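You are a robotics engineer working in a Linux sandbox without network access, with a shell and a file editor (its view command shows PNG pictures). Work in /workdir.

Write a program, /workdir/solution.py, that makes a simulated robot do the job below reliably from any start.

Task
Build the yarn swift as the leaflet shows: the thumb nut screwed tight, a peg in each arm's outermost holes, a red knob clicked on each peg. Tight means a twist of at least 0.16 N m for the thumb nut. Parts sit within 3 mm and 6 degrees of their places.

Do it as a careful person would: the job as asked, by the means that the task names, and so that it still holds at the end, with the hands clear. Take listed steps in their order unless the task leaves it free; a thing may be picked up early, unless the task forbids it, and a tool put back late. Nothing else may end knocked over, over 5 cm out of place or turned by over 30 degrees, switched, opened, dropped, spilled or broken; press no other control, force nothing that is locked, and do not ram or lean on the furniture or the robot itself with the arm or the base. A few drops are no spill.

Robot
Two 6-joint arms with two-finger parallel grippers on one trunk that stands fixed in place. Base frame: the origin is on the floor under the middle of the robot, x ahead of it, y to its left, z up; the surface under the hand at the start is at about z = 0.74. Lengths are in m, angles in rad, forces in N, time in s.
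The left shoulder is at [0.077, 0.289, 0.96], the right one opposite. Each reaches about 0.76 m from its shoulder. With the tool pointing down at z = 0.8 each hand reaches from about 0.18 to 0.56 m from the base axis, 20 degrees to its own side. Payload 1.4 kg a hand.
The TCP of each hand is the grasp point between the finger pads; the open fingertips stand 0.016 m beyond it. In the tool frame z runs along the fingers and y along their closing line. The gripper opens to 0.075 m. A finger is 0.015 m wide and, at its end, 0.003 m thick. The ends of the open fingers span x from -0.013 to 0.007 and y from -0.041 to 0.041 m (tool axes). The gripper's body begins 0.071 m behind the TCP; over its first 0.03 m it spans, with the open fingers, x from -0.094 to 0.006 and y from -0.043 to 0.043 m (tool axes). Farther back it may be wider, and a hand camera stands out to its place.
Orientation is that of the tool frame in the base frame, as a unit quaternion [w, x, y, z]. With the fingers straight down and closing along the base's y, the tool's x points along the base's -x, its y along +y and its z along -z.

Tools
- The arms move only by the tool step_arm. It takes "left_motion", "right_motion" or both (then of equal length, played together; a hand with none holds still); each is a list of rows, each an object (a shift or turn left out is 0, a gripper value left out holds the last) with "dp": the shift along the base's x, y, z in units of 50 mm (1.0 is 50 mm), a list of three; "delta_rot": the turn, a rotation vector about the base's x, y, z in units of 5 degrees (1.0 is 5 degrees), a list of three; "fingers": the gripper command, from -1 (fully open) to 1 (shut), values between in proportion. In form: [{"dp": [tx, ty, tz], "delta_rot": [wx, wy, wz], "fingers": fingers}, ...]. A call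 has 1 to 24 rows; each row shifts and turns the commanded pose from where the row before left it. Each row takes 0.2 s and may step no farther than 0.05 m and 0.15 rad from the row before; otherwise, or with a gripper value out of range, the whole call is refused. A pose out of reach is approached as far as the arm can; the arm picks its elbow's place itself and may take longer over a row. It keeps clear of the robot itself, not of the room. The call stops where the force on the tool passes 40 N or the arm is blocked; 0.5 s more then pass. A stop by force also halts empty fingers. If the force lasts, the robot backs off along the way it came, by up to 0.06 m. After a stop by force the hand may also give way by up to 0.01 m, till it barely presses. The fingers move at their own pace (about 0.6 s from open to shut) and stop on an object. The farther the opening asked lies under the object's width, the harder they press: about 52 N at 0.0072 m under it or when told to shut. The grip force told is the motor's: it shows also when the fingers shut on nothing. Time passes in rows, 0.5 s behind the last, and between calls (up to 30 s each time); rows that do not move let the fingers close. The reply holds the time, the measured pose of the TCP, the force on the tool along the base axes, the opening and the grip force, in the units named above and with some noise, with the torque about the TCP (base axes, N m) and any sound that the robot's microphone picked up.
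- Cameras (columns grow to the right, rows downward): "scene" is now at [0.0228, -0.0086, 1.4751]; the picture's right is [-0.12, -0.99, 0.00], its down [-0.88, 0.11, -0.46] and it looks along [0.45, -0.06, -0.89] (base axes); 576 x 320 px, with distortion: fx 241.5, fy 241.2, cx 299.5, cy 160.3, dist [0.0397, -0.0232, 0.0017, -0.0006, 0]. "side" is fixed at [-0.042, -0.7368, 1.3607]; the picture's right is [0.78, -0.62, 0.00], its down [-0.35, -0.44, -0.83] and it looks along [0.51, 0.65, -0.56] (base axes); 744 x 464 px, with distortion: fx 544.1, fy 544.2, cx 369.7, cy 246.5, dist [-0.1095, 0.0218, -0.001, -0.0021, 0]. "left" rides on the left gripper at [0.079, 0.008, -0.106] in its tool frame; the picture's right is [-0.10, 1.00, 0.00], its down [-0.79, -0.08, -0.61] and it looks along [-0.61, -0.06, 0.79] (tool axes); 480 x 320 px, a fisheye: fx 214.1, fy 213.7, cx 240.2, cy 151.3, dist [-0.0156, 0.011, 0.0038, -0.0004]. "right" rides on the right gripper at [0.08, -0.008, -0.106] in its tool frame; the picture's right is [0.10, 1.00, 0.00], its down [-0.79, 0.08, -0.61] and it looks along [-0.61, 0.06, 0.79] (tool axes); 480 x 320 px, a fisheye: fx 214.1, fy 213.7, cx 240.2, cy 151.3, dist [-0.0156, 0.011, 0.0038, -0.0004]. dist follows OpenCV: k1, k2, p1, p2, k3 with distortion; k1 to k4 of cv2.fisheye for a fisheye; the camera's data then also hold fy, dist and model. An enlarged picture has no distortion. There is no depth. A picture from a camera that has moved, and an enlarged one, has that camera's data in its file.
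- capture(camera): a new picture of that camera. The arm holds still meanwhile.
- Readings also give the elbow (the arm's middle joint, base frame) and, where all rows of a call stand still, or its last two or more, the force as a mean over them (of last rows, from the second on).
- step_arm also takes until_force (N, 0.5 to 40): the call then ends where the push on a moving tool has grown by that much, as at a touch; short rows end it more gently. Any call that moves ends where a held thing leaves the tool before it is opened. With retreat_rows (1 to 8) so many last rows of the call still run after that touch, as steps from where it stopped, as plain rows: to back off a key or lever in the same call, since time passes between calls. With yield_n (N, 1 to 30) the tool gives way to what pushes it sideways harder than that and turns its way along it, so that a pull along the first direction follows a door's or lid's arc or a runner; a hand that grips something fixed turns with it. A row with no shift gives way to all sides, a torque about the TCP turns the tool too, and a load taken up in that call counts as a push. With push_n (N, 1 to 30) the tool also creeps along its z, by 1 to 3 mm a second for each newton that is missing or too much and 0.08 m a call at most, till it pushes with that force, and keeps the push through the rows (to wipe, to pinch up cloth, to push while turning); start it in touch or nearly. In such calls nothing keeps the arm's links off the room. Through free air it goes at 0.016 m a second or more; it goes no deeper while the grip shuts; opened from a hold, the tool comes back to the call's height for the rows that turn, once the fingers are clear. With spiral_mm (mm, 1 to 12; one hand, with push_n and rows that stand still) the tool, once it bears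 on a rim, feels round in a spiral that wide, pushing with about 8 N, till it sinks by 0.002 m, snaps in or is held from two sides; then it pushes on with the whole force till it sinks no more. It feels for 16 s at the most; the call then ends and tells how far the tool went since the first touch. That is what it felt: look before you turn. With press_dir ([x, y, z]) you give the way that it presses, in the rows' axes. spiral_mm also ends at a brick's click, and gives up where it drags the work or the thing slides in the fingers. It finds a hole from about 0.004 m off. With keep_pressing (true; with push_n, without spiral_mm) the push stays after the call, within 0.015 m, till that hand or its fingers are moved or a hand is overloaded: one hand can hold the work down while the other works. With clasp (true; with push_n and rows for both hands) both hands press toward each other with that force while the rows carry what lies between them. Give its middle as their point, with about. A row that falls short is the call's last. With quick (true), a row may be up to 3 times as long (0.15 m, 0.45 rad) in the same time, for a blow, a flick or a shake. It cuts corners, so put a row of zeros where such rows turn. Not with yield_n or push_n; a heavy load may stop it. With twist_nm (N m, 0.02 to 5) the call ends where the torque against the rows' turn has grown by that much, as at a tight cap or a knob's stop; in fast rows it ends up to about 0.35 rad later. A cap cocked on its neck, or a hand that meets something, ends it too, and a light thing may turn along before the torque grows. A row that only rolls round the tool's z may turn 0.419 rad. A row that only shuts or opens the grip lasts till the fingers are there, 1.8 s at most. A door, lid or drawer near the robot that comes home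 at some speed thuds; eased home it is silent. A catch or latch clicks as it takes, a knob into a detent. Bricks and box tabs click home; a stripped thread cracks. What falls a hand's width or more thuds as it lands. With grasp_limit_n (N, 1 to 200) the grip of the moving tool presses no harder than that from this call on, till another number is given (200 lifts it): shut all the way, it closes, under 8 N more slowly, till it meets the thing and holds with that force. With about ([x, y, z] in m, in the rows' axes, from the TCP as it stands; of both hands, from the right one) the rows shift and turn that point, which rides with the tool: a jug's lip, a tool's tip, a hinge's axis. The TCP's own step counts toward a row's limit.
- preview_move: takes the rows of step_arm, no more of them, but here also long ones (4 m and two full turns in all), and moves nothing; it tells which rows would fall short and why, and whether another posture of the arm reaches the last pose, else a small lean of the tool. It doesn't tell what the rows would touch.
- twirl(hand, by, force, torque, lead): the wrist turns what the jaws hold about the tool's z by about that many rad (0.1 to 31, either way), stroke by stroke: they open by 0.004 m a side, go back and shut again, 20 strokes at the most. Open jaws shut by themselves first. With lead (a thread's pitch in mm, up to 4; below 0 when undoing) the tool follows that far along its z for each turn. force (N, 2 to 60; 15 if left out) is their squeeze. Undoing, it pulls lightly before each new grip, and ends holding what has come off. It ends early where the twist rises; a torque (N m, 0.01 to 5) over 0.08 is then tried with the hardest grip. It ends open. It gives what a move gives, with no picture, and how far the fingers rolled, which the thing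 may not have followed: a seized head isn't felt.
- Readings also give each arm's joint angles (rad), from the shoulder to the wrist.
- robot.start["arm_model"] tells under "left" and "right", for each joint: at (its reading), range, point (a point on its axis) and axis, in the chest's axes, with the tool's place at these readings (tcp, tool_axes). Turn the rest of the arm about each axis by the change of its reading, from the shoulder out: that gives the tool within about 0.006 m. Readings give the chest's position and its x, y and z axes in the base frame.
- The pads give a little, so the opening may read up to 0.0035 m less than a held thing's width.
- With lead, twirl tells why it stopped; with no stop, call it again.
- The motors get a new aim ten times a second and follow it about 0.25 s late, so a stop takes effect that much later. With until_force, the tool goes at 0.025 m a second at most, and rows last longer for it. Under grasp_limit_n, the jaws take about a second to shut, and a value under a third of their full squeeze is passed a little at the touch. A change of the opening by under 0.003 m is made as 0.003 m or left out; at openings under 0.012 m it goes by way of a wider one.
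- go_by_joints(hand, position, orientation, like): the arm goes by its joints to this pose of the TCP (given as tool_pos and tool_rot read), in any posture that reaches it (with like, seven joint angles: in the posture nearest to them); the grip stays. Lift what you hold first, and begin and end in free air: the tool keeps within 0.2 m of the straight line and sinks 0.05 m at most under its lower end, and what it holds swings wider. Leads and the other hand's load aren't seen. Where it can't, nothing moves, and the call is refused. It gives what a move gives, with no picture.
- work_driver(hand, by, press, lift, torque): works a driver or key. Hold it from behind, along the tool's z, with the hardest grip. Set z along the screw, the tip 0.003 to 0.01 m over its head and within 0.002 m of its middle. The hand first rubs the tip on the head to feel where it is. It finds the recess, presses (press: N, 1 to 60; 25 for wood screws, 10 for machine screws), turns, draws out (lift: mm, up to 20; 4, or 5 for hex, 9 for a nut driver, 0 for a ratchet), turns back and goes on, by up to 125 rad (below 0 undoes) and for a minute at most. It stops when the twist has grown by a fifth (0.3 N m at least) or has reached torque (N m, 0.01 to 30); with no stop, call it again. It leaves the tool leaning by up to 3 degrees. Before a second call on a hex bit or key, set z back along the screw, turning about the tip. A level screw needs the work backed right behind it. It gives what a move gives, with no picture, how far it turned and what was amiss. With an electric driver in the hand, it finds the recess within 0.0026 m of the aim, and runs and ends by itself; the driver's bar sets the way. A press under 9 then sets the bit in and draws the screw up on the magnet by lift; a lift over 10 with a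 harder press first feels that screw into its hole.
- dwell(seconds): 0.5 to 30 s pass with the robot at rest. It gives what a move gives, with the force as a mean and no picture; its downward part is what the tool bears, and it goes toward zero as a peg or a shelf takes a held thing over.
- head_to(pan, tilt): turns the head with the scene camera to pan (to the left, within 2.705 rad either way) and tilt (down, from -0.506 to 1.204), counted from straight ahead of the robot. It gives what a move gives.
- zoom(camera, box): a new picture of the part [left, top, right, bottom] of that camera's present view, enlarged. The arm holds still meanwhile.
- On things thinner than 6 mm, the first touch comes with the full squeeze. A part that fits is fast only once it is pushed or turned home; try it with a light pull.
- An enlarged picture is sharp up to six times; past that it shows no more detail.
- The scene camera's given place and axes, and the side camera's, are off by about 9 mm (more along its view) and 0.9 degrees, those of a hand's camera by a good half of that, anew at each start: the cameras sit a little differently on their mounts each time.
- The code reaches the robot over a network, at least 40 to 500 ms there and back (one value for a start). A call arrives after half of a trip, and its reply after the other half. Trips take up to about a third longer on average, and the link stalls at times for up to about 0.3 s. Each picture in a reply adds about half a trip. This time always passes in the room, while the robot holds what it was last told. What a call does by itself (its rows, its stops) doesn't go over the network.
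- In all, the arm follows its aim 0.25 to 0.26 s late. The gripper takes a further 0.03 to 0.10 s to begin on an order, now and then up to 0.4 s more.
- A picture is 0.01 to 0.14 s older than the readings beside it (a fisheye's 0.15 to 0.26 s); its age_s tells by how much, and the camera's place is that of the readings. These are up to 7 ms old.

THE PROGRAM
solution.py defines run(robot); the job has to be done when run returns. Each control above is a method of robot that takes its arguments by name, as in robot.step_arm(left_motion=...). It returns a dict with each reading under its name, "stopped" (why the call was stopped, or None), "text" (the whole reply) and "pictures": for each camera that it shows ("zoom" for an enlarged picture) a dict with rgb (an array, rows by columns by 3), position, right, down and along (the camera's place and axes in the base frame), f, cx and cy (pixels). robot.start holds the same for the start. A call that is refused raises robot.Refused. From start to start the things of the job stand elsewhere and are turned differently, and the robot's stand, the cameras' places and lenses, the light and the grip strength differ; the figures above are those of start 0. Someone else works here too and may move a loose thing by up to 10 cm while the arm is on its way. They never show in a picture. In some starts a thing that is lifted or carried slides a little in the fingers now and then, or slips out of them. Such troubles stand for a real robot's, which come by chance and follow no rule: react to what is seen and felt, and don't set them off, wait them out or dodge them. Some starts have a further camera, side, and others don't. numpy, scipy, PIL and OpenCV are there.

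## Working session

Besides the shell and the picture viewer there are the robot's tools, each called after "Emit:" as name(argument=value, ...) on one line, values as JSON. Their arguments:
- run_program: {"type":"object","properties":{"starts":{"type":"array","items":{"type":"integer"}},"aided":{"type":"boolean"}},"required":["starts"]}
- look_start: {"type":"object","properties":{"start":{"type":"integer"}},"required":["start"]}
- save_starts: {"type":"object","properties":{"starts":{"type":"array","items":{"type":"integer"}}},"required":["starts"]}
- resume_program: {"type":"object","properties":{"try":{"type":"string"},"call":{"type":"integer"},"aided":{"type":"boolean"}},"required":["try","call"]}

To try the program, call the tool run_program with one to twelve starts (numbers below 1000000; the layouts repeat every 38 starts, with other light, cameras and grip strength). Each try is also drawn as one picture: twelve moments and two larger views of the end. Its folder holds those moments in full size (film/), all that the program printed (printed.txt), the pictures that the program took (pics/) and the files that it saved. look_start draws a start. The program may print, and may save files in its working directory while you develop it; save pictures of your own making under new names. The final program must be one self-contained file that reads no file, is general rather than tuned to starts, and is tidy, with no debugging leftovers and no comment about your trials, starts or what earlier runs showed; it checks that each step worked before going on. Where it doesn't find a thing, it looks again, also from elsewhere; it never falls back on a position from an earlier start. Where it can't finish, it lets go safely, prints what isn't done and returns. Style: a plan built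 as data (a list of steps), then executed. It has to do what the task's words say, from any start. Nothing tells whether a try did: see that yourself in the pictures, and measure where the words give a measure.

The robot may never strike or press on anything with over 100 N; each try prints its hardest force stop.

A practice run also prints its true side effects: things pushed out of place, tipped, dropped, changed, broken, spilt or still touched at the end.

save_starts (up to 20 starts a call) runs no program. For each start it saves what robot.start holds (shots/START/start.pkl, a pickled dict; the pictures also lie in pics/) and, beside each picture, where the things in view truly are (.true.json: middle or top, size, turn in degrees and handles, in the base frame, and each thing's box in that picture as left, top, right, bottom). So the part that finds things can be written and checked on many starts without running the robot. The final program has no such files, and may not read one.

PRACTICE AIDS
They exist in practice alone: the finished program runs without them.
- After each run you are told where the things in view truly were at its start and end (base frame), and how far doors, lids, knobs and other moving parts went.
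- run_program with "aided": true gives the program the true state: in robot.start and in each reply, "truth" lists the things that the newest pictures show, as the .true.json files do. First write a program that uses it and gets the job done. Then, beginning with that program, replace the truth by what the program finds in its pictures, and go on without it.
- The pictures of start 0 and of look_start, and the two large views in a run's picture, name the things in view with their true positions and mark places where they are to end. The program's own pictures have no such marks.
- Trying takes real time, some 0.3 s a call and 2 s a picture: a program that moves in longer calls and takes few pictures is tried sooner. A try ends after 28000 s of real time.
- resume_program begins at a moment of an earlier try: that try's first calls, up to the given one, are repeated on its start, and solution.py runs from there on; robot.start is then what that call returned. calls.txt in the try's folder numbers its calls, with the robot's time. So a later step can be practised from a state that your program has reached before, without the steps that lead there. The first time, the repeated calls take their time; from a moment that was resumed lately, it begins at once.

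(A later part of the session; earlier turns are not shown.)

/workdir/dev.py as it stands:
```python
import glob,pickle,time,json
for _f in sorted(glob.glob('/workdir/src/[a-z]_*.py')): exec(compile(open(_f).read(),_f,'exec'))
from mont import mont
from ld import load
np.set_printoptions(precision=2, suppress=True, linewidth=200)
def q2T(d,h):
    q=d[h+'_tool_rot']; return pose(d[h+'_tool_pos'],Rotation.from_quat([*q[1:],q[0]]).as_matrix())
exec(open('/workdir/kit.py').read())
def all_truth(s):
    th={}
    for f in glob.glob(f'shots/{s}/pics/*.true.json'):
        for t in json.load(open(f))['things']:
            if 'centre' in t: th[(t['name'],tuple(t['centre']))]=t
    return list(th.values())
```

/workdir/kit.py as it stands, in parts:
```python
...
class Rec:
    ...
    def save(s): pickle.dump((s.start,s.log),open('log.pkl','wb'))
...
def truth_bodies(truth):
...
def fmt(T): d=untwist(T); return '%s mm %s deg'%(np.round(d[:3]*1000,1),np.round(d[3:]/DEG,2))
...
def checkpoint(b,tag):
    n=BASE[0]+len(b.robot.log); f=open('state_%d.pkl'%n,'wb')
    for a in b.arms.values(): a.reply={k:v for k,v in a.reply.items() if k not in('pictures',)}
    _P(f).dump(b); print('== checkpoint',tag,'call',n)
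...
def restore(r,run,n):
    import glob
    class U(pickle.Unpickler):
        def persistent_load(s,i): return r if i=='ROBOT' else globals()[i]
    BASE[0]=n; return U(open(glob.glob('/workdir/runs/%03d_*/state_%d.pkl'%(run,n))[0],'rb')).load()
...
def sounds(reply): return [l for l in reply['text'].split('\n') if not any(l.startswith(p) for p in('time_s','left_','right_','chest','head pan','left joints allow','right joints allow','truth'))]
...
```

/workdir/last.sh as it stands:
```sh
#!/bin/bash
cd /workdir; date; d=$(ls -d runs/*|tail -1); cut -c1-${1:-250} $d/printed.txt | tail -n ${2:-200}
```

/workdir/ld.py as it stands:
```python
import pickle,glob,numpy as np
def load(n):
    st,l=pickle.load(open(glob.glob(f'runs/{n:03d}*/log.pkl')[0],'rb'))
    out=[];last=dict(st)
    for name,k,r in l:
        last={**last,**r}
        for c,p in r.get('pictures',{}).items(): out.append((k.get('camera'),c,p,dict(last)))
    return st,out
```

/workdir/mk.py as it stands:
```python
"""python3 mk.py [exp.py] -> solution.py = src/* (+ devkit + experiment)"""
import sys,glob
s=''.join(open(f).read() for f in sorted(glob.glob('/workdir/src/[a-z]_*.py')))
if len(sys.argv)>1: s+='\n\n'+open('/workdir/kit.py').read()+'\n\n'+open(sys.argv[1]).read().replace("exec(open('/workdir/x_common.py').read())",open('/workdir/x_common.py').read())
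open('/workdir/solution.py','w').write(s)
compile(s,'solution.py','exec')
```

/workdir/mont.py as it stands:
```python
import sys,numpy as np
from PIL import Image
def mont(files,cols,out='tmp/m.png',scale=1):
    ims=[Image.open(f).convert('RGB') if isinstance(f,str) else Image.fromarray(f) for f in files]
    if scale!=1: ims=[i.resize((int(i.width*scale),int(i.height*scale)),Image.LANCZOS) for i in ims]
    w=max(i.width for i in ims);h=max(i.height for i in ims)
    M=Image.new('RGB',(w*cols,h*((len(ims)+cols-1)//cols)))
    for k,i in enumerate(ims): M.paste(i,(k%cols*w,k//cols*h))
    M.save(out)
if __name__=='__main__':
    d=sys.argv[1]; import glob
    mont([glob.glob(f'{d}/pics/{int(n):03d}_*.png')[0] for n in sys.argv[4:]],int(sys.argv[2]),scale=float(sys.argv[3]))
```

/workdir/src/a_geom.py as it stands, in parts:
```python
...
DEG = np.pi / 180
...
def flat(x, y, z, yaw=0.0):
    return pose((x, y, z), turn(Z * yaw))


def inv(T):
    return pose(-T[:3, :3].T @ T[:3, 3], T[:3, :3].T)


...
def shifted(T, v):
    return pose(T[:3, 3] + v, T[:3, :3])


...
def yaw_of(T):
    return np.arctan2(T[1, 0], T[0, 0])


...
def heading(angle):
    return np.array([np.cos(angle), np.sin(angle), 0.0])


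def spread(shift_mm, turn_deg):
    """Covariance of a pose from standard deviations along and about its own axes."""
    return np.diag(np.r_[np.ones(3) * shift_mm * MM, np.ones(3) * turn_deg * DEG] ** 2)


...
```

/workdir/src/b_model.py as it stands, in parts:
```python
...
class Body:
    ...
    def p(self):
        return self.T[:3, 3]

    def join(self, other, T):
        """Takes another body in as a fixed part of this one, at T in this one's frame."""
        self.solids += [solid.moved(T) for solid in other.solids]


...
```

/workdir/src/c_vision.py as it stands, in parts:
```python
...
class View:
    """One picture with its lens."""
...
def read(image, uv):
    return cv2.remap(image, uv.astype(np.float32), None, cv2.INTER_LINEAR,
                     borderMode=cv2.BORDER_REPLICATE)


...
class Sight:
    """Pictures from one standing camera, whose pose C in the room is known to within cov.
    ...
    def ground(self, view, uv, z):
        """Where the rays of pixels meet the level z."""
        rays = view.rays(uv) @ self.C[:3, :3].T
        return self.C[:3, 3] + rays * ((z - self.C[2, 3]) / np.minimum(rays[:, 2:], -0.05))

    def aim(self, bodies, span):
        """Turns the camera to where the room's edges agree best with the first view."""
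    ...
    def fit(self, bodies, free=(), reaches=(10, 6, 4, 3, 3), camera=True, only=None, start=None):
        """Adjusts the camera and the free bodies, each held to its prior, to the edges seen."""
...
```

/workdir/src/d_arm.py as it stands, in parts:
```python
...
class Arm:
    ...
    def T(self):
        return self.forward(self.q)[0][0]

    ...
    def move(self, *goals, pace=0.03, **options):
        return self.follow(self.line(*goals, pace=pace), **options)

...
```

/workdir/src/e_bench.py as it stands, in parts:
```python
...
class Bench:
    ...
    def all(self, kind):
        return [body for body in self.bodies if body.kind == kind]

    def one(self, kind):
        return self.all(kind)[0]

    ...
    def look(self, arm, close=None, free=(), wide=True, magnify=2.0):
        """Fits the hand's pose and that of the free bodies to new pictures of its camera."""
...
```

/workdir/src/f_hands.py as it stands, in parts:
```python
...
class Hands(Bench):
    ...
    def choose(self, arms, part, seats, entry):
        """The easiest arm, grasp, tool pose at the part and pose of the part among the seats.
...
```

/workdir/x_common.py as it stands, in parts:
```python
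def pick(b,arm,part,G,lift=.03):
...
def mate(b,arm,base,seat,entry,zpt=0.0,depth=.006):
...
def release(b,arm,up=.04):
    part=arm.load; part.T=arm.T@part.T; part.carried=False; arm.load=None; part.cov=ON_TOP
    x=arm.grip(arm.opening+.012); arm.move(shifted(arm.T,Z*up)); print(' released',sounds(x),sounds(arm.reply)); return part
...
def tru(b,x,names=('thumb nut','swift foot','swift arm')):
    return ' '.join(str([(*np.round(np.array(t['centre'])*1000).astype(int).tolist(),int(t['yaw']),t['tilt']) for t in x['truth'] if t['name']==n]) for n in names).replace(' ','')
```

Emit:
resume_program(try="021_start15", call=298, aided=true)

```text
start 15: the program ran to its end; ended at 554 s after 44 calls; force stops 0; side effects: sw peg is still touched; picture: runs/023_start15/film.png
truly, at the start (base frame, m): cross foot middle [0.455, 0.295, 0.758], turned -88.0 degrees; swift spacer middle [0.236, 0.201, 0.766], turned 20.0 degrees; thrust washer middle [0.375, 0.21, 0.76], turned -90.0 degrees; swift arm middle [0.525, 0.235, 0.758], turned -90.0 degrees; swift arm middle [0.525, -0.195, 0.758], turned -90.0 degrees; swift peg middle [0.44, -0.212, 0.796], turned -90.0 degrees; swift peg middle [0.44, -0.257, 0.796], turned -90.0 degrees; swift peg middle [0.44, -0.302, 0.796], turned -90.0 degrees; swift peg middle [0.44, -0.347, 0.796], turned -90.0 degrees; thumb nut middle [0.254, 0.266, 0.758], turned 10.0 degrees; peg knob middle [0.479, -0.308, 0.759], turned -159.0 degrees; peg knob middle [0.442, -0.151, 0.759], turned 90.0 degrees; peg knob middle [0.243, 0.061, 0.759], turned 115.0 degrees; peg knob middle [0.327, -0.133, 0.759], turned -34.0 degrees; swift foot middle [0.385, 0.02, 0.794], turned -45.0 degrees; swift project board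 middle [0.395, 0.02, 0.753], turned -90.0 degrees
truly, at the end (base frame, m): cross foot middle [0.397, 0.029, 0.758], turned 65.0 degrees; swift spacer middle [0.397, 0.029, 0.784], turned -160.0 degrees; swift arm middle [0.397, 0.029, 0.817], turned 71.0 degrees; swift arm middle [0.397, 0.029, 0.816], turned 161.0 degrees; swift peg middle [0.345, -0.123, 0.847], turned -81.0 degrees; swift peg middle [0.44, -0.257, 0.796], turned -90.0 degrees; swift peg middle [0.44, -0.302, 0.796], turned -90.0 degrees; swift peg middle [0.44, -0.347, 0.796], turned -90.0 degrees; thumb nut middle [0.397, 0.029, 0.836], turned 168.0 degrees; peg knob middle [0.479, -0.308, 0.759], turned -159.0 degrees; peg knob middle [0.442, -0.151, 0.759], turned 90.0 degrees; peg knob middle [0.243, 0.061, 0.759], turned 115.0 degrees; peg knob middle [0.327, -0.133, 0.759], turned -34.0 degrees; swift project board middle [0.395, 0.02, 0.753], turned -90.0 degrees; swift foot middle [0.397, 0.029, 0.794], turned 153.0 degrees; yarn swift leaflet middle [0.687, 0.121, 0.873], turned -86.0 degrees
[(397,29,836,168,0)][][(397,29,816,70,0),(397,29,816,160,180)]
== checkpoint tight call 303
[-2.8  0.  61.9] mm [  0. 168.   0.] deg [ 342.3 -121.4  809.9] mm [-0. -0. 25.] deg
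 o1 hand [-2.4  1.1  2.6 -0.2 -0.3  0. ] | peg [-0.1  0.2 -0.  -0.  -0.  -0. ] 0.98/113
 pick peg [ 0.26  0.19 -5.53  0.18 -0.1  -0.13] -> [ 0.85  0.31  1.41  0.23 -0.57 -0.01] 3
 grip 0.0125 0.0125 54.8 []
 o2 hand [ 1.1 -1.1 -1.5  0.3  0.3  0.2] | peg [-0.1 -0.1 -0.8 -0.  -0.5  0. ] 0.67/98 | lower arm [-0.3 -0.1 -0.  -0.1 -0.  -0. ] 0.55/365
  err [  2.93   1.64 -10.6   -0.34  -0.95  -0.01] -> [ 0.29  0.27  1.85  0.01 -1.58  0.1 ] 1.3 6
 o3 hand [-0.   0.3  0.2 -0.  -0.   0. ] | peg [-0.1  0.  -0.  -0.   0.1  0. ] 0.65/95 | lower arm [ 0.  -0.1 -0.  -0.1 -0.  -0. ] 0.56/343
  err [ 0.4   0.07  1.53  0.12 -1.7   0.06] -> [-0.26  1.44  1.33  0.1  -1.72  0.31] 2.1 6
 o4 hand [-0.4  0.8 -0.1 -0.  -0.   0.2] | peg [ 0.1 -0.  -0.   0.  -0.1  0. ] 0.64/97 | lower arm [ 0.  -0.1 -0.  -0.  -0.   0. ] 0.55/347
  err [ 0.13  0.65  1.37  0.12 -1.71  0.08] -> [ 0.28  0.15  1.17  0.13 -1.58 -0.28] 1.4 6
entered? part rel seat [ 0.4 -1.  18.9] mm [0.5  1.3  0.03] deg [-2.5, -0.6, 0.3] []
[(343,-122,875,-80,1),(440,-257,796,-90,0),(440,-302,796,-90,0),(440,-347,796,-90,0)][(397,29,794,153,0)][(397,29,816,70,0),(397,29,816,160,180)]
== checkpoint peg in call 338
0.008 part rel seat [-0.3 -1.3 10.2] mm [ 0.09 -0.27 -0.6 ] deg [5.2, 2.2, 0.6] []
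     -81,0),(440,-257,796,-90,0),(440,-302,796,-90,0),(440,-347,796,-90,0)][(397,29,794,153,0)][(397,29,816,70,1),(397,29,816,160,179)]
0 part rel seat [-0.9 -0.9  0.7] mm [ 0.12 -0.04 -0.37] deg [-0.9, -0.1, 0.8] []
     -81,0),(440,-257,796,-90,0),(440,-302,796,-90,0),(440,-347,796,-90,0)][(397,29,794,153,0)][(397,28,817,70,5),(397,29,817,160,175)]
-0.006 part rel seat [ 0.8 -0.7 -1.7] mm [ 0.14 -0.41 -0.23] deg [2.0, -0.2, 3.4] []
     -81,1),(440,-257,796,-90,0),(440,-302,796,-90,0),(440,-347,796,-90,0)][(397,29,794,153,0)][(397,28,817,71,5),(397,29,817,160,175)]
-0.012 part rel seat [ 2.6 -0.4 -9.2] mm [ 0.23 -0.54 -0.23] deg [0.6, 0.0, 3.5] []
     -81,1),(440,-257,796,-90,0),(440,-302,796,-90,0),(440,-347,796,-90,0)][(397,29,794,153,0)][(397,29,817,71,3),(397,29,816,161,177)]
```

```bash
cd /workdir && ./last.sh 300 | head -14
```

```text
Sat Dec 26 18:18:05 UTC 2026
[(397,29,836,168,0)][][(397,29,816,70,0),(397,29,816,160,180)]
== checkpoint tight call 303
[-2.8  0.  61.9] mm [  0. 168.   0.] deg [ 342.3 -121.4  809.9] mm [-0. -0. 25.] deg
 o1 hand [-2.4  1.1  2.6 -0.2 -0.3  0. ] | peg [-0.1  0.2 -0.  -0.  -0.  -0. ] 0.98/113
 pick peg [ 0.26  0.19 -5.53  0.18 -0.1  -0.13] -> [ 0.85  0.31  1.41  0.23 -0.57 -0.01] 3
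 grip 0.0125 0.0125 54.8 []
 o2 hand [ 1.1 -1.1 -1.5  0.3  0.3  0.2] | peg [-0.1 -0.1 -0.8 -0.  -0.5  0. ] 0.67/98 | lower arm [-0.3 -0.1 -0.  -0.1 -0.  -0. ] 0.55/365
  err [  2.93   1.64 -10.6   -0.34  -0.95  -0.01] -> [ 0.29  0.27  1.85  0.01 -1.58  0.1 ] 1.3 6
 o3 hand [-0.   0.3  0.2 -0.  -0.   0. ] | peg [-0.1  0.  -0.  -0.   0.1  0. ] 0.65/95 | lower arm [ 0.  -0.1 -0.  -0.1 -0.  -0. ] 0.56/343
  err [ 0.4   0.07  1.53  0.12 -1.7   0.06] -> [-0.26  1.44  1.33  0.1  -1.72  0.31] 2.1 6
 o4 hand [-0.4  0.8 -0.1 -0.  -0.   0.2] | peg [ 0.1 -0.  -0.   0.  -0.1  0. ] 0.64/97 | lower arm [ 0.  -0.1 -0.  -0.  -0.   0. ] 0.55/347
  err [ 0.13  0.65  1.37  0.12 -1.71  0.08] -> [ 0.28  0.15  1.17  0.13 -1.58 -0.28] 1.4 6
entered? part rel seat [ 0.4 -1.  18.9] mm [0.5  1.3  0.03] deg [-2.5, -0.6, 0.3] []
```

```bash
cd /workdir && cat > e4.py <<'E'
exec(open('/workdir/x_common.py').read())
def run(robot):
    r=Rec(robot); b=restore(r,23,338); L,R=b.arms['left'],b.arms['right']; foot=b.one('foot'); arm=R; arms=b.one('lower arm'); peg=arm.load
    try:
        seat=min([flat(*(.16*heading(a*np.pi/2))[:2],.003) for a in range(4)],key=lambda s:np.linalg.norm((arms.T@s)[:3,3]-(arm.T@peg.T)[:3,3]))
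        seat=seat@flat(0,0,0,yaw_of(inv(arms.T)@arm.T@peg.T)); P=lambda h: shifted(arms.T@seat,Z*h)@inv(peg.T)
        def near(x,n,p): 
            t=min([t for t in x['truth'] if t['name']==n],key=lambda t:np.linalg.norm(t['centre']-p)); return np.round(np.array(t['centre'])*1000).astype(int).tolist(),t['tilt']
        def st(tag,part): x=arm.reply; print(tag,fmt(inv(arms.T@seat)@arm.T@part.T),arm.force,sounds(x),near(x,'swift peg' if part.kind=='peg' else 'peg knob',arm.T[:3,3]),tru(b,x,('swift foot','swift arm')))
        for d in (0,-.012,-.02,-.03,-.012,0,.006):
            arm.move(P(d),free=False,pace=.01); st(d,peg)
        release(b,arm,.06); arms.join(peg,seat); b.look(arm,peg.p,[arms]); x=r.capture(camera='right'); print(near(x,'swift peg',peg.p),tru(b,x,('swift foot','swift arm')))
        knob=min(b.all('knob'),key=lambda k:k.p[1]*-1+k.p[0]*0)
        arm,G,at,put=b.choose([R],knob,[(0,arms.T@seat@flat(0,0,.082))],.012); print(fmt(G),fmt(put))
        knob.T=at@inv(G); pick(b,arm,knob,G); seat=inv(arms.T)@put
        _,P=mate(b,arm,arms,seat,.011,depth=.003)
        checkpoint(b,'knob on')
        for d in (0,-.006,-.012,-.018,-.024,-.03,-.036,-.044):
            arm.move(P(d),free=False,pace=.01); st(d,knob)
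            if sounds(arm.reply): break
    finally: r.save()
E
python3 mk.py e4.py
```

```text
(no output)
```

Emit:
resume_program(try="023_start15", call=338, aided=true)

```text
start 15: the program crashed; ended at 562 s after 12 calls; force stops 0; side effects: none; picture: runs/024_start15/film.png
truly, at the start (base frame, m): cross foot middle [0.455, 0.295, 0.758], turned -88.0 degrees; swift spacer middle [0.236, 0.201, 0.766], turned 20.0 degrees; thrust washer middle [0.375, 0.21, 0.76], turned -90.0 degrees; swift arm middle [0.525, 0.235, 0.758], turned -90.0 degrees; swift arm middle [0.525, -0.195, 0.758], turned -90.0 degrees; swift peg middle [0.44, -0.212, 0.796], turned -90.0 degrees; swift peg middle [0.44, -0.257, 0.796], turned -90.0 degrees; swift peg middle [0.44, -0.302, 0.796], turned -90.0 degrees; swift peg middle [0.44, -0.347, 0.796], turned -90.0 degrees; thumb nut middle [0.254, 0.266, 0.758], turned 10.0 degrees; peg knob middle [0.479, -0.308, 0.759], turned -159.0 degrees; peg knob middle [0.442, -0.151, 0.759], turned 90.0 degrees; peg knob middle [0.243, 0.061, 0.759], turned 115.0 degrees; peg knob middle [0.327, -0.133, 0.759], turned -34.0 degrees; swift foot middle [0.385, 0.02, 0.794], turned -45.0 degrees; swift project board middle [0.395, 0.02, 0.753], turned -90.0 degrees
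truly, at the end (base frame, m): cross foot middle [0.397, 0.029, 0.758], turned 65.0 degrees; swift spacer middle [0.398, 0.03, 0.784], turned -160.0 degrees; swift arm middle [0.398, 0.03, 0.816], turned 70.0 degrees; swift arm middle [0.398, 0.03, 0.816], turned 160.0 degrees; swift peg middle [0.381, -0.112, 0.756], turned -33.0 degrees; swift peg middle [0.44, -0.257, 0.796], turned -90.0 degrees; swift peg middle [0.44, -0.302, 0.796], turned -90.0 degrees; swift peg middle [0.44, -0.347, 0.796], turned -90.0 degrees; thumb nut middle [0.397, 0.029, 0.836], turned 168.0 degrees; peg knob middle [0.479, -0.308, 0.759], turned -159.0 degrees; peg knob middle [0.442, -0.151, 0.759], turned 90.0 degrees; peg knob middle [0.243, 0.061, 0.759], turned 115.0 degrees; peg knob middle [0.327, -0.133, 0.759], turned -34.0 degrees; swift project board middle [0.395, 0.02, 0.753], turned -90.0 degrees; swift foot middle [0.397, 0.029, 0.794], turned 154.0 degrees; yarn swift leaflet middle [0.687, 0.121, 0.873], turned -86.0 degrees
0 [-3.7 -1.7  0.4] mm [-0.1   0.59 -0.3 ] deg [0.3, -1.1, 1.8] [] ([340, -126, 857], 1) [(397,29,794,154,0)][(397,29,817,70,5),(397,29,817,160,175)]
-0.012 [-2.9 -2.2 -3.6] mm [-0.19  0.27 -0.2 ] deg [0.6, -0.5, 6.8] [] ([341, -126, 853], 0) [(397,29,794,154,1)][(397,28,817,71,6),(397,29,817,161,174)]
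-0.02 [-2.1 -1.9 -5.3] mm [-0.11  0.01 -0.31] deg [0.7, -2.1, 10.8] [] ([342, -126, 852], 1) [(397,29,794,154,1)][(397,28,817,71,7),(397,29,817,161,174)]
-0.03 [-0.7 -3.1 -8.2] mm [-0.5  -0.49  0.01] deg [-2.2, -1.9, 16.6] [] ([343, -127, 849], 1) [(397,28,795,154,1)][(397,28,818,72,8),(397,28,818,162,173)]
-0.012 [ 1.  -3.3 -4. ] mm [-0.48 -0.49 -0.1 ] deg [-3.5, -4.2, 5.7] [] ([344, -126, 852], 1) [(397,29,794,154,1)][(397,29,817,72,6),(397,29,817,162,174)]
0 [-0.1 -2.3  1.8] mm [-0.2   0.15 -0.31] deg [-2.3, -2.6, -1.6] [] ([343, -125, 857], 1) [(397,29,794,154,0)][(397,29,817,72,5),(397,29,817,162,175)]
0.006 [-2.5 -1.2  8.2] mm [ 0.16  0.19 -0.28] deg [-1.0, -0.2, -2.5] [] ([341, -125, 863], 0) [(397,29,794,154,0)][(398,29,816,71,2),(398,30,816,161,178)]
 released [] []
 o1 hand [-2.6 -0.7 -1.1 -0.  -0.3  0. ] | lower arm [ 0.4  0.1 -0.  -0.   0.   0.6] 0.36/416
([381, -112, 756], 90) [(397,29,794,154,0)][(398,30,816,70,0),(398,30,816,160,180)]
Traceback (most recent call last):
  File "solution.py", line 1128, in run
    arm,G,at,put=b.choose([R],knob,[(0,arms.T@seat@flat(0,0,.082))],.012); print(fmt(G),fmt(put))
                 ~~~~~~~~^^^^^^^^^^^^^^^^^^^^^^^^^^^^^^^^^^^^^^^^^^^^^^^^
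  File "solution.py", line 993, in choose
    raise Setback(f"no hand can take the {part.kind} to its place")
<run_path>.Setback: no hand can take the knob to its place
```

```bash
cd /workdir && ./last.sh 250 | head -22
```

```text
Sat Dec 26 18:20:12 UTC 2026
0 [-3.7 -1.7  0.4] mm [-0.1   0.59 -0.3 ] deg [0.3, -1.1, 1.8] [] ([340, -126, 857], 1) [(397,29,794,154,0)][(397,29,817,70,5),(397,29,817,160,175)]
-0.012 [-2.9 -2.2 -3.6] mm [-0.19  0.27 -0.2 ] deg [0.6, -0.5, 6.8] [] ([341, -126, 853], 0) [(397,29,794,154,1)][(397,28,817,71,6),(397,29,817,161,174)]
-0.02 [-2.1 -1.9 -5.3] mm [-0.11  0.01 -0.31] deg [0.7, -2.1, 10.8] [] ([342, -126, 852], 1) [(397,29,794,154,1)][(397,28,817,71,7),(397,29,817,161,174)]
-0.03 [-0.7 -3.1 -8.2] mm [-0.5  -0.49  0.01] deg [-2.2, -1.9, 16.6] [] ([343, -127, 849], 1) [(397,28,795,154,1)][(397,28,818,72,8),(397,28,818,162,173)]
-0.012 [ 1.  -3.3 -4. ] mm [-0.48 -0.49 -0.1 ] deg [-3.5, -4.2, 5.7] [] ([344, -126, 852], 1) [(397,29,794,154,1)][(397,29,817,72,6),(397,29,817,162,174)]
0 [-0.1 -2.3  1.8] mm [-0.2   0.15 -0.31] deg [-2.3, -2.6, -1.6] [] ([343, -125, 857], 1) [(397,29,794,154,0)][(397,29,817,72,5),(397,29,817,162,175)]
0.006 [-2.5 -1.2  8.2] mm [ 0.16  0.19 -0.28] deg [-1.0, -0.2, -2.5] [] ([341, -125, 863], 0) [(397,29,794,154,0)][(398,29,816,71,2),(398,30,816,161,178)]
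 released [] []
 o1 hand [-2.6 -0.7 -1.1 -0.  -0.3  0. ] | lower arm [ 0.4  0.1 -0.  -0.   0.   0.6] 0.36/416
([381, -112, 756], 90) [(397,29,794,154,0)][(398,30,816,70,0),(398,30,816,160,180)]
Traceback (most recent call last):
  File "solution.py", line 1128, in run
    arm,G,at,put=b.choose([R],knob,[(0,arms.T@seat@flat(0,0,.082))],.012); print(fmt(G),fmt(put))
                 ~~~~~~~~^^^^^^^^^^^^^^^^^^^^^^^^^^^^^^^^^^^^^^^^^^^^^^^^
  File "solution.py", line 993, in choose
    raise Setback(f"no hand can take the {part.kind} to its place")
<run_path>.Setback: no hand can take the knob to its place
```

```bash
cd /workdir
cat > e4.py <<'E'
exec(open('/workdir/x_common.py').read())
def run(robot):
    r=Rec(robot); b=restore(r,23,338); L,R=b.arms['left'],b.arms['right']; foot=b.one('foot'); arm=R; arms=b.one('lower arm'); peg=arm.load
    try:
        seat=min([flat(*(.16*heading(a*np.pi/2))[:2],.003) for a in range(4)],key=lambda s:np.linalg.norm((arms.T@s)[:3,3]-(arm.T@peg.T)[:3,3]))
        seat=seat@flat(0,0,0,yaw_of(inv(arms.T)@arm.T@peg.T)); P=lambda h: shifted(arms.T@seat,Z*h)@inv(peg.T)
        def near(x,n,p): 
            t=min([t for t in x['truth'] if t['name']==n],key=lambda t:np.linalg.norm(t['centre']-p)); return np.round(np.array(t['centre'])*1000).astype(int).tolist(),t['tilt']
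        def st(tag,part): x=arm.reply; print(tag,fmt(inv(arms.T@seat)@arm.T@part.T),arm.force,sounds(x),near(x,'swift peg' if part.kind=='peg' else 'peg knob',arm.T[:3,3]),tru(b,x,('swift foot','swift arm')))
        for d in (.008,0,-.006,-.012,-.018,-.024,-.03,-.012,0):
            arm.move(P(d),free=False,pace=.01); st(d,peg)
        checkpoint(b,'peg home'); arm.move(P(.008),free=False); st('pull',peg); arm.move(P(.016),free=False); st('pull',peg); arm.move(P(-.003),free=False); st('back',peg)
        release(b,arm,.06); arms.join(peg,seat); b.look(arm,peg.p,[arms]); x=r.capture(camera='right'); print(near(x,'swift peg',peg.p),tru(b,x,('swift foot','swift arm')))
        knob=sorted(b.all('knob'),key=lambda k:k.p[1])[1]
        arm,G,at,put=b.choose([R],knob,[(0,arms.T@seat@flat(0,0,.082))],.012); print(fmt(G),fmt(put))
        knob.T=at@inv(G); pick(b,arm,knob,G); seat=inv(arms.T)@put
        _,P=mate(b,arm,arms,seat,.011,depth=.008)
        checkpoint(b,'knob on')
        for d in (0,-.006,-.012,-.018,-.024,-.03,-.036,-.044):
            arm.move(P(d),free=False,pace=.01); st(d,knob)
            if sounds(arm.reply): break
    finally: r.save()
E
python3 mk.py e4.py
```

```text
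(no output)
```

Emit:
resume_program(try="023_start15", call=338, aided=true)

```text
start 15: the program ran to its end; ended at 603 s after 46 calls; force stops 0; side effects: sw top is still touched; picture: runs/025_start15/film.png
truly, at the start (base frame, m): cross foot middle [0.455, 0.295, 0.758], turned -88.0 degrees; swift spacer middle [0.236, 0.201, 0.766], turned 20.0 degrees; thrust washer middle [0.375, 0.21, 0.76], turned -90.0 degrees; swift arm middle [0.525, 0.235, 0.758], turned -90.0 degrees; swift arm middle [0.525, -0.195, 0.758], turned -90.0 degrees; swift peg middle [0.44, -0.212, 0.796], turned -90.0 degrees; swift peg middle [0.44, -0.257, 0.796], turned -90.0 degrees; swift peg middle [0.44, -0.302, 0.796], turned -90.0 degrees; swift peg middle [0.44, -0.347, 0.796], turned -90.0 degrees; thumb nut middle [0.254, 0.266, 0.758], turned 10.0 degrees; peg knob middle [0.479, -0.308, 0.759], turned -159.0 degrees; peg knob middle [0.442, -0.151, 0.759], turned 90.0 degrees; peg knob middle [0.243, 0.061, 0.759], turned 115.0 degrees; peg knob middle [0.327, -0.133, 0.759], turned -34.0 degrees; swift foot middle [0.385, 0.02, 0.794], turned -45.0 degrees; swift project board middle [0.395, 0.02, 0.753], turned -90.0 degrees
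truly, at the end (base frame, m): cross foot middle [0.397, 0.029, 0.758], turned 64.0 degrees; swift spacer middle [0.397, 0.029, 0.784], turned -160.0 degrees; swift arm middle [0.397, 0.028, 0.817], turned 72.0 degrees; swift arm middle [0.397, 0.029, 0.817], turned 162.0 degrees; swift peg middle [0.349, -0.123, 0.836], turned -79.0 degrees; swift peg middle [0.44, -0.257, 0.796], turned -90.0 degrees; swift peg middle [0.44, -0.302, 0.796], turned -90.0 degrees; swift peg middle [0.44, -0.347, 0.796], turned -90.0 degrees; thumb nut middle [0.397, 0.028, 0.836], turned 168.0 degrees; peg knob middle [0.479, -0.308, 0.759], turned -159.0 degrees; peg knob middle [0.349, -0.123, 0.882], turned 101.0 degrees; peg knob middle [0.243, 0.061, 0.759], turned 115.0 degrees; peg knob middle [0.327, -0.133, 0.759], turned -34.0 degrees; swift project board middle [0.395, 0.02, 0.753], turned -90.0 degrees; swift foot middle [0.397, 0.029, 0.794], turned 153.0 degrees; yarn swift leaflet middle [0.687, 0.121, 0.873], turned -86.0 degrees
 arm [ 0.1  0.4 -0.   0.2 -0.2  0.7] 0.56/414
([344, -122, 854], 0) [(397,29,794,153,0)][(397,29,816,70,0),(397,30,816,160,180)]
[-2.8  0.  19.4] mm [  0. 168.   0.] deg [ 343.8 -122.5  891. ] mm [ 0.26 -0.1  25.72] deg
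 o2 hand [ 1.4  0.5  0.7  0.   0.  -0.2] | knob [ 0.4  0.   0.  -0.  -0.  -0. ] 1.00/81
 pick knob [-2.09  0.09 -8.69 -0.29  0.68  0.16] -> [-0.08  0.53 -0.09 -0.08 -0.11  0.16] 1
 grip 0.0227 0.0227 54.7 []
 o3 hand [-0.8  0.3 -1.2  0.  -0.1  0.1] | knob [ 0.4 -0.4 -0.6 -0.2  0.2 -0. ] 0.61/74 | lower arm [ 0.5 -0.1  0.  -0.  -0.2 -0.1] 0.55/502
  err [  3.1   -0.9  -15.71   0.47  -0.43  -0.8 ] -> [ 0.23  0.35  0.5  -0.01  0.39 -0.34] 0.5 1
 o4 hand [-0.6  0.7  0.5  0.  -0.   0.2] | knob [-0.   0.1 -0.3  0.   0.5  0. ] 0.65/80 | lower arm [-0.  -0.1 -0.   0.  -0.1  0. ] 0.61/503
  err [ 0.92 -0.62  0.09  0.26 -0.07 -0.53] -> [ 0.06  0.57  0.3   0.19 -0.1   0.05] 0.9 4
 o5 hand [-0.  -0.1  0.  -0.  -0.   0. ] | knob [ 0.1 -0.  -0.  -0.   0.2 -0. ] 0.62/79 | lower arm [ 0.2  0.   0.   0.  -0.  -0. ] 0.58/500
  err [ 0.03  0.77  0.19  0.35 -0.23  0.03] -> [ 0.33  0.04 -0.08  0.14 -0.28  0.82] 0.8 1
entered? part rel seat [-2.3  0.1  2.1] mm [-0.14  2.03 -0.73] deg [-1.9, -1.1, 0.0] []
== checkpoint knob on call 376
0 [3.3 0.2 2.4] mm [-0.09 -0.35  0.1 ] deg [4.7, 2.8, 1.0] [] ([347, -121, 904], 2) [(397,29,794,153,0)][(397,29,816,70,0),(397,30,816,160,180)]
-0.006 [ 0.9  0.1 -5. ] mm [-0.02 -0.13  0.  ] deg [-1.2, -0.1, 0.9] [] ([345, -122, 898], 1) [(397,29,794,153,0)][(397,29,816,71,2),(397,29,816,161,178)]
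-0.012 [ 1.8 -0.  -8.9] mm [-0.22  0.03 -0.02] deg [-0.4, 0.2, 2.5] [] ([346, -122, 894], 1) [(397,29,794,153,0)][(397,29,817,71,4),(397,29,817,161,176)]
-0.018 [  0.4  -0.7 -14.2] mm [-0.14  0.03  0.33] deg [1.1, 0.9, 5.1] [] ([345, -123, 888], 1) [(397,29,794,153,0)][(397,28,817,71,6),(397,29,817,161,175)]
-0.024 [  1.   -0.6 -15.3] mm [-0.16 -0.09  0.21] deg [-0.3, 0.8, 7.5] [] ([345, -123, 888], 1) [(397,29,794,153,0)][(397,28,817,71,6),(397,29,817,161,174)]
-0.03 [  1.8  -0.8 -17.3] mm [-0.22 -0.43  0.09] deg [0.8, 0.0, 11.0] [] ([346, -123, 886], 2) [(397,29,794,153,1)][(397,28,817,72,6),(397,29,817,161,174)]
-0.036 [  4.6  -0.9 -18.7] mm [-0.27 -1.13  0.1 ] deg [0.2, 0.3, 14.1] [] ([348, -122, 885], 2) [(397,29,794,153,1)][(397,28,817,72,7),(397,29,817,162,173)]
-0.044 [  5.   -1.9 -21.3] mm [-0.38 -1.69 -0.03] deg [0.4, -0.9, 18.1] ['heard: snap'] ([349, -123, 882], 3) [(397,29,794,153,1)][(397,28,817,72,7),(397,29,817,162,173)]
```

```bash
cd /workdir && ./last.sh 250 | head -26
```

```text
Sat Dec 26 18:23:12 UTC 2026
0.008 [-0.2 -1.   9.9] mm [ 0.21 -0.06 -0.14] deg [5.2, 2.0, -0.4] [] ([342, -124, 865], 0) [(397,29,794,153,0)][(397,29,816,70,1),(397,29,816,160,179)]
0 [ 0.4 -0.6  2.7] mm [ 0.29 -0.32 -0.36] deg [0.6, -0.3, 1.8] [] ([343, -124, 859], 0) [(397,29,794,153,0)][(397,29,817,70,3),(397,29,816,160,177)]
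-0.006 [ 0.5 -0.6 -2.1] mm [ 0.05 -0.27 -0.16] deg [0.0, -0.3, 3.0] [] ([343, -123, 854], 0) [(397,29,794,153,0)][(397,28,817,70,5),(397,29,817,160,175)]
-0.012 [ 1.9 -0.1 -7.8] mm [ 0.19 -0.65 -0.15] deg [-0.3, 0.8, 2.2] [] ([344, -122, 848], 1) [(397,29,794,153,0)][(397,29,816,71,2),(397,29,816,161,178)]
-0.018 [  2.   -0.  -12.9] mm [ 0.24 -1.02 -0.27] deg [1.1, -0.3, 3.0] [] ([344, -122, 843], 1) [(397,29,794,153,0)][(397,29,817,71,5),(397,29,817,161,175)]
-0.024 [  2.   -0.8 -15.3] mm [ 0.09 -0.98  0.19] deg [0.9, 0.6, 5.5] [] ([344, -123, 841], 1) [(397,29,794,153,0)][(397,28,817,71,5),(397,29,817,161,175)]
-0.03 [  2.2  -0.1 -17.5] mm [ 0.12 -0.88  0.09] deg [-1.0, -1.1, 10.2] [] ([344, -123, 839], 1) [(397,29,794,153,1)][(397,28,817,71,6),(397,29,817,161,174)]
-0.012 [  1.6   0.5 -10.7] mm [ 0.4  -0.82 -0.25] deg [-0.1, -0.1, -4.3] [] ([343, -122, 845], 1) [(397,29,794,153,0)][(397,29,817,71,4),(397,29,817,160,176)]
0 [0.9 0.3 0.6] mm [ 0.32 -0.56 -0.03] deg [-0.2, 0.1, -3.5] [] ([342, -122, 856], 1) [(397,29,794,153,0)][(397,29,816,70,0),(397,29,816,160,180)]
== checkpoint peg home call 347
pull [ 0.9 -0.2  8.8] mm [ 0.33 -0.56 -0.14] deg [-0.3, 0.5, -4.2] [] ([342, -122, 864], 1) [(397,29,794,153,0)][(397,29,816,70,0),(397,29,816,160,180)]
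pull [-3.5 -0.6 16.1] mm [ 0.28  0.28 -0.15] deg [-1.2, -0.2, -2.4] [] ([339, -125, 871], 0) [(397,29,794,153,0)][(397,29,816,70,0),(397,29,816,160,180)]
back [ 1.8  0.3 -0.3] mm [ 0.15 -0.29 -0.04] deg [0.7, 0.2, 2.1] [] ([344, -122, 856], 0) [(397,29,794,153,0)][(397,29,816,70,0),(397,30,816,160,180)]
 released [] []
 o1 hand [-1.  -1.2 -0.3  0.  -0.  -0.2] | lower arm [ 0.1  0.4 -0.   0.2 -0.2  0.7] 0.56/414
([344, -122, 854], 0) [(397,29,794,153,0)][(397,29,816,70,0),(397,30,816,160,180)]
[-2.8  0.  19.4] mm [  0. 168.   0.] deg [ 343.8 -122.5  891. ] mm [ 0.26 -0.1  25.72] deg
 o2 hand [ 1.4  0.5  0.7  0.   0.  -0.2] | knob [ 0.4  0.   0.  -0.  -0.  -0. ] 1.00/81
 pick knob [-2.09  0.09 -8.69 -0.29  0.68  0.16] -> [-0.08  0.53 -0.09 -0.08 -0.11  0.16] 1
 grip 0.0227 0.0227 54.7 []
 o3 hand [-0.8  0.3 -1.2  0.  -0.1  0.1] | knob [ 0.4 -0.4 -0.6 -0.2  0.2 -0. ] 0.61/74 | lower arm [ 0.5 -0.1  0.  -0.  -0.2 -0.1] 0.55/502
  err [  3.1   -0.9  -15.71   0.47  -0.43  -0.8 ] -> [ 0.23  0.35  0.5  -0.01  0.39 -0.34] 0.5 1
 o4 hand [-0.6  0.7  0.5  0.  -0.   0.2] | knob [-0.   0.1 -0.3  0.   0.5  0. ] 0.65/80 | lower arm [-0.  -0.1 -0.   0.  -0.1  0. ] 0.61/503
  err [ 0.92 -0.62  0.09  0.26 -0.07 -0.53] -> [ 0.06  0.57  0.3   0.19 -0.1   0.05] 0.9 4
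 o5 hand [-0.  -0.1  0.  -0.  -0.   0. ] | knob [ 0.1 -0.  -0.  -0.   0.2 -0. ] 0.62/79 | lower arm [ 0.2  0.   0.   0.  -0.  -0. ] 0.58/500
```

```bash
cd /workdir
python3 - <<'E'
from PIL import Image
a=Image.open('shots/0/pics/000_scene.png').convert('RGB'); b=Image.open('shots/0/pics/000_side.png').convert('RGB')
M=Image.new('RGB',(1320,464)); M.paste(a,(0,0)); M.paste(b,(576,0)); M.save('tmp/m.png')
E
```

```text
(no output)
```

View /workdir/tmp/m.png

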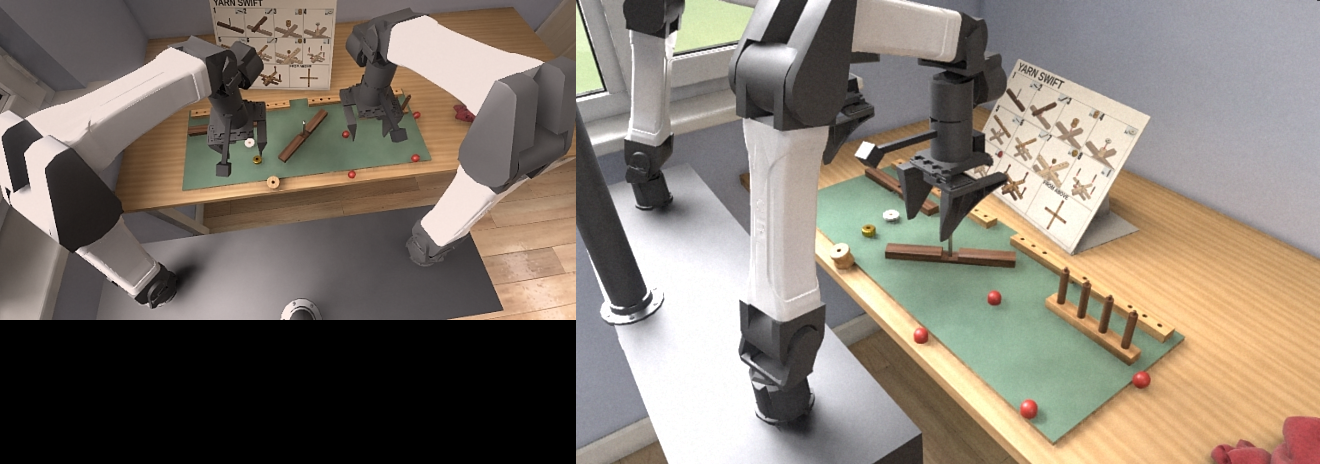

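```bash
cd /workdir && cat > t9.py <<'E'
exec(open('dev.py').read())
st=pickle.load(open('shots/0/start.pkl','rb')); B=truth_bodies(all_truth(0))
S={}
for c in('scene','side'):
    v=View(st['pictures'][c]); s=Sight([v],v.T,spread(9,1)); s.aim(B,3*DEG); print(s.fit(B)); S[c]=(s,v)
for z in(.84,.86,.88,.9,.92):
    print(z,S['side'][0].ground(S['side'][1],[[345,434],[110,166]],z).ravel()*1000,S['scene'][0].ground(S['scene'][1],[[400,210],[160,245],[503,310]],z).ravel()*1000)
m=st['arm_model']['right']; print(np.array(m['point'])+st['chest position'])
E
python3 t9.py; python3 -c "
from PIL import Image
a=Image.open('/workdir/shots/7/pics/000_side.png') if __import__('os').path.exists('/workdir/shots/7/pics/000_side.png') else None
print(a)"; ls shots/*/pics/000_side.png
```

```text
0.5294117647058824
0.8155844155844156
0.84 [ 167.84 -425.27  840.    162.3   456.3   840.  ] [ 162.19 -291.03  840.    156.96  326.29  840.    -82.47 -443.53  840.  ]
0.86 [ 159.68 -437.34  860.    154.35  410.75  860.  ] [ 157.87 -282.15  860.    152.8   315.71  860.    -79.08 -429.85  860.  ]
0.88 [ 151.52 -449.4   880.    146.41  365.2   880.  ] [ 153.55 -273.28  880.    148.65  305.13  880.    -75.69 -416.17  880.  ]
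0.9 [ 143.36 -461.47  900.    138.46  319.66  900.  ] [ 149.23 -264.41  900.    144.49  294.55  900.    -72.3  -402.49  900.  ]
0.92 [ 135.21 -473.54  920.    130.51  274.11  920.  ] [ 144.91 -255.53  920.    140.34  283.97  920.    -68.91 -388.82  920.  ]
[[ 0.06 -0.3   0.92]
 [ 0.08 -0.29  0.96]
 [ 0.08 -0.29  0.96]
 [ 0.13 -0.28  1.22]
 [ 0.37 -0.22  1.21]
 [ 0.41 -0.21  1.13]
 [ 0.37 -0.22  1.1 ]]
<PIL.PngImagePlugin.PngImageFile image mode=RGB size=744x464 at 0x7FCDA1D6D6A0>
shots/0/pics/000_side.png
shots/1/pics/000_side.png
shots/10/pics/000_side.png
shots/11/pics/000_side.png
shots/12/pics/000_side.png
shots/13/pics/000_side.png
shots/14/pics/000_side.png
shots/15/pics/000_side.png
shots/16/pics/000_side.png
shots/17/pics/000_side.png
shots/18/pics/000_side.png
shots/19/pics/000_side.png
shots/2/pics/000_side.png
shots/3/pics/000_side.png
shots/4/pics/000_side.png
shots/5/pics/000_side.png
shots/6/pics/000_side.png
shots/7/pics/000_side.png
shots/8/pics/000_side.png
shots/9/pics/000_side.png
```

```bash
cd /workdir && python3 - <<'E'
from mont import mont
mont(['shots/7/pics/000_side.png','shots/19/pics/000_side.png','shots/8/pics/000_side.png','shots/6/pics/000_side.png'],2,scale=.9)
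E
```

```text
(no output)
```

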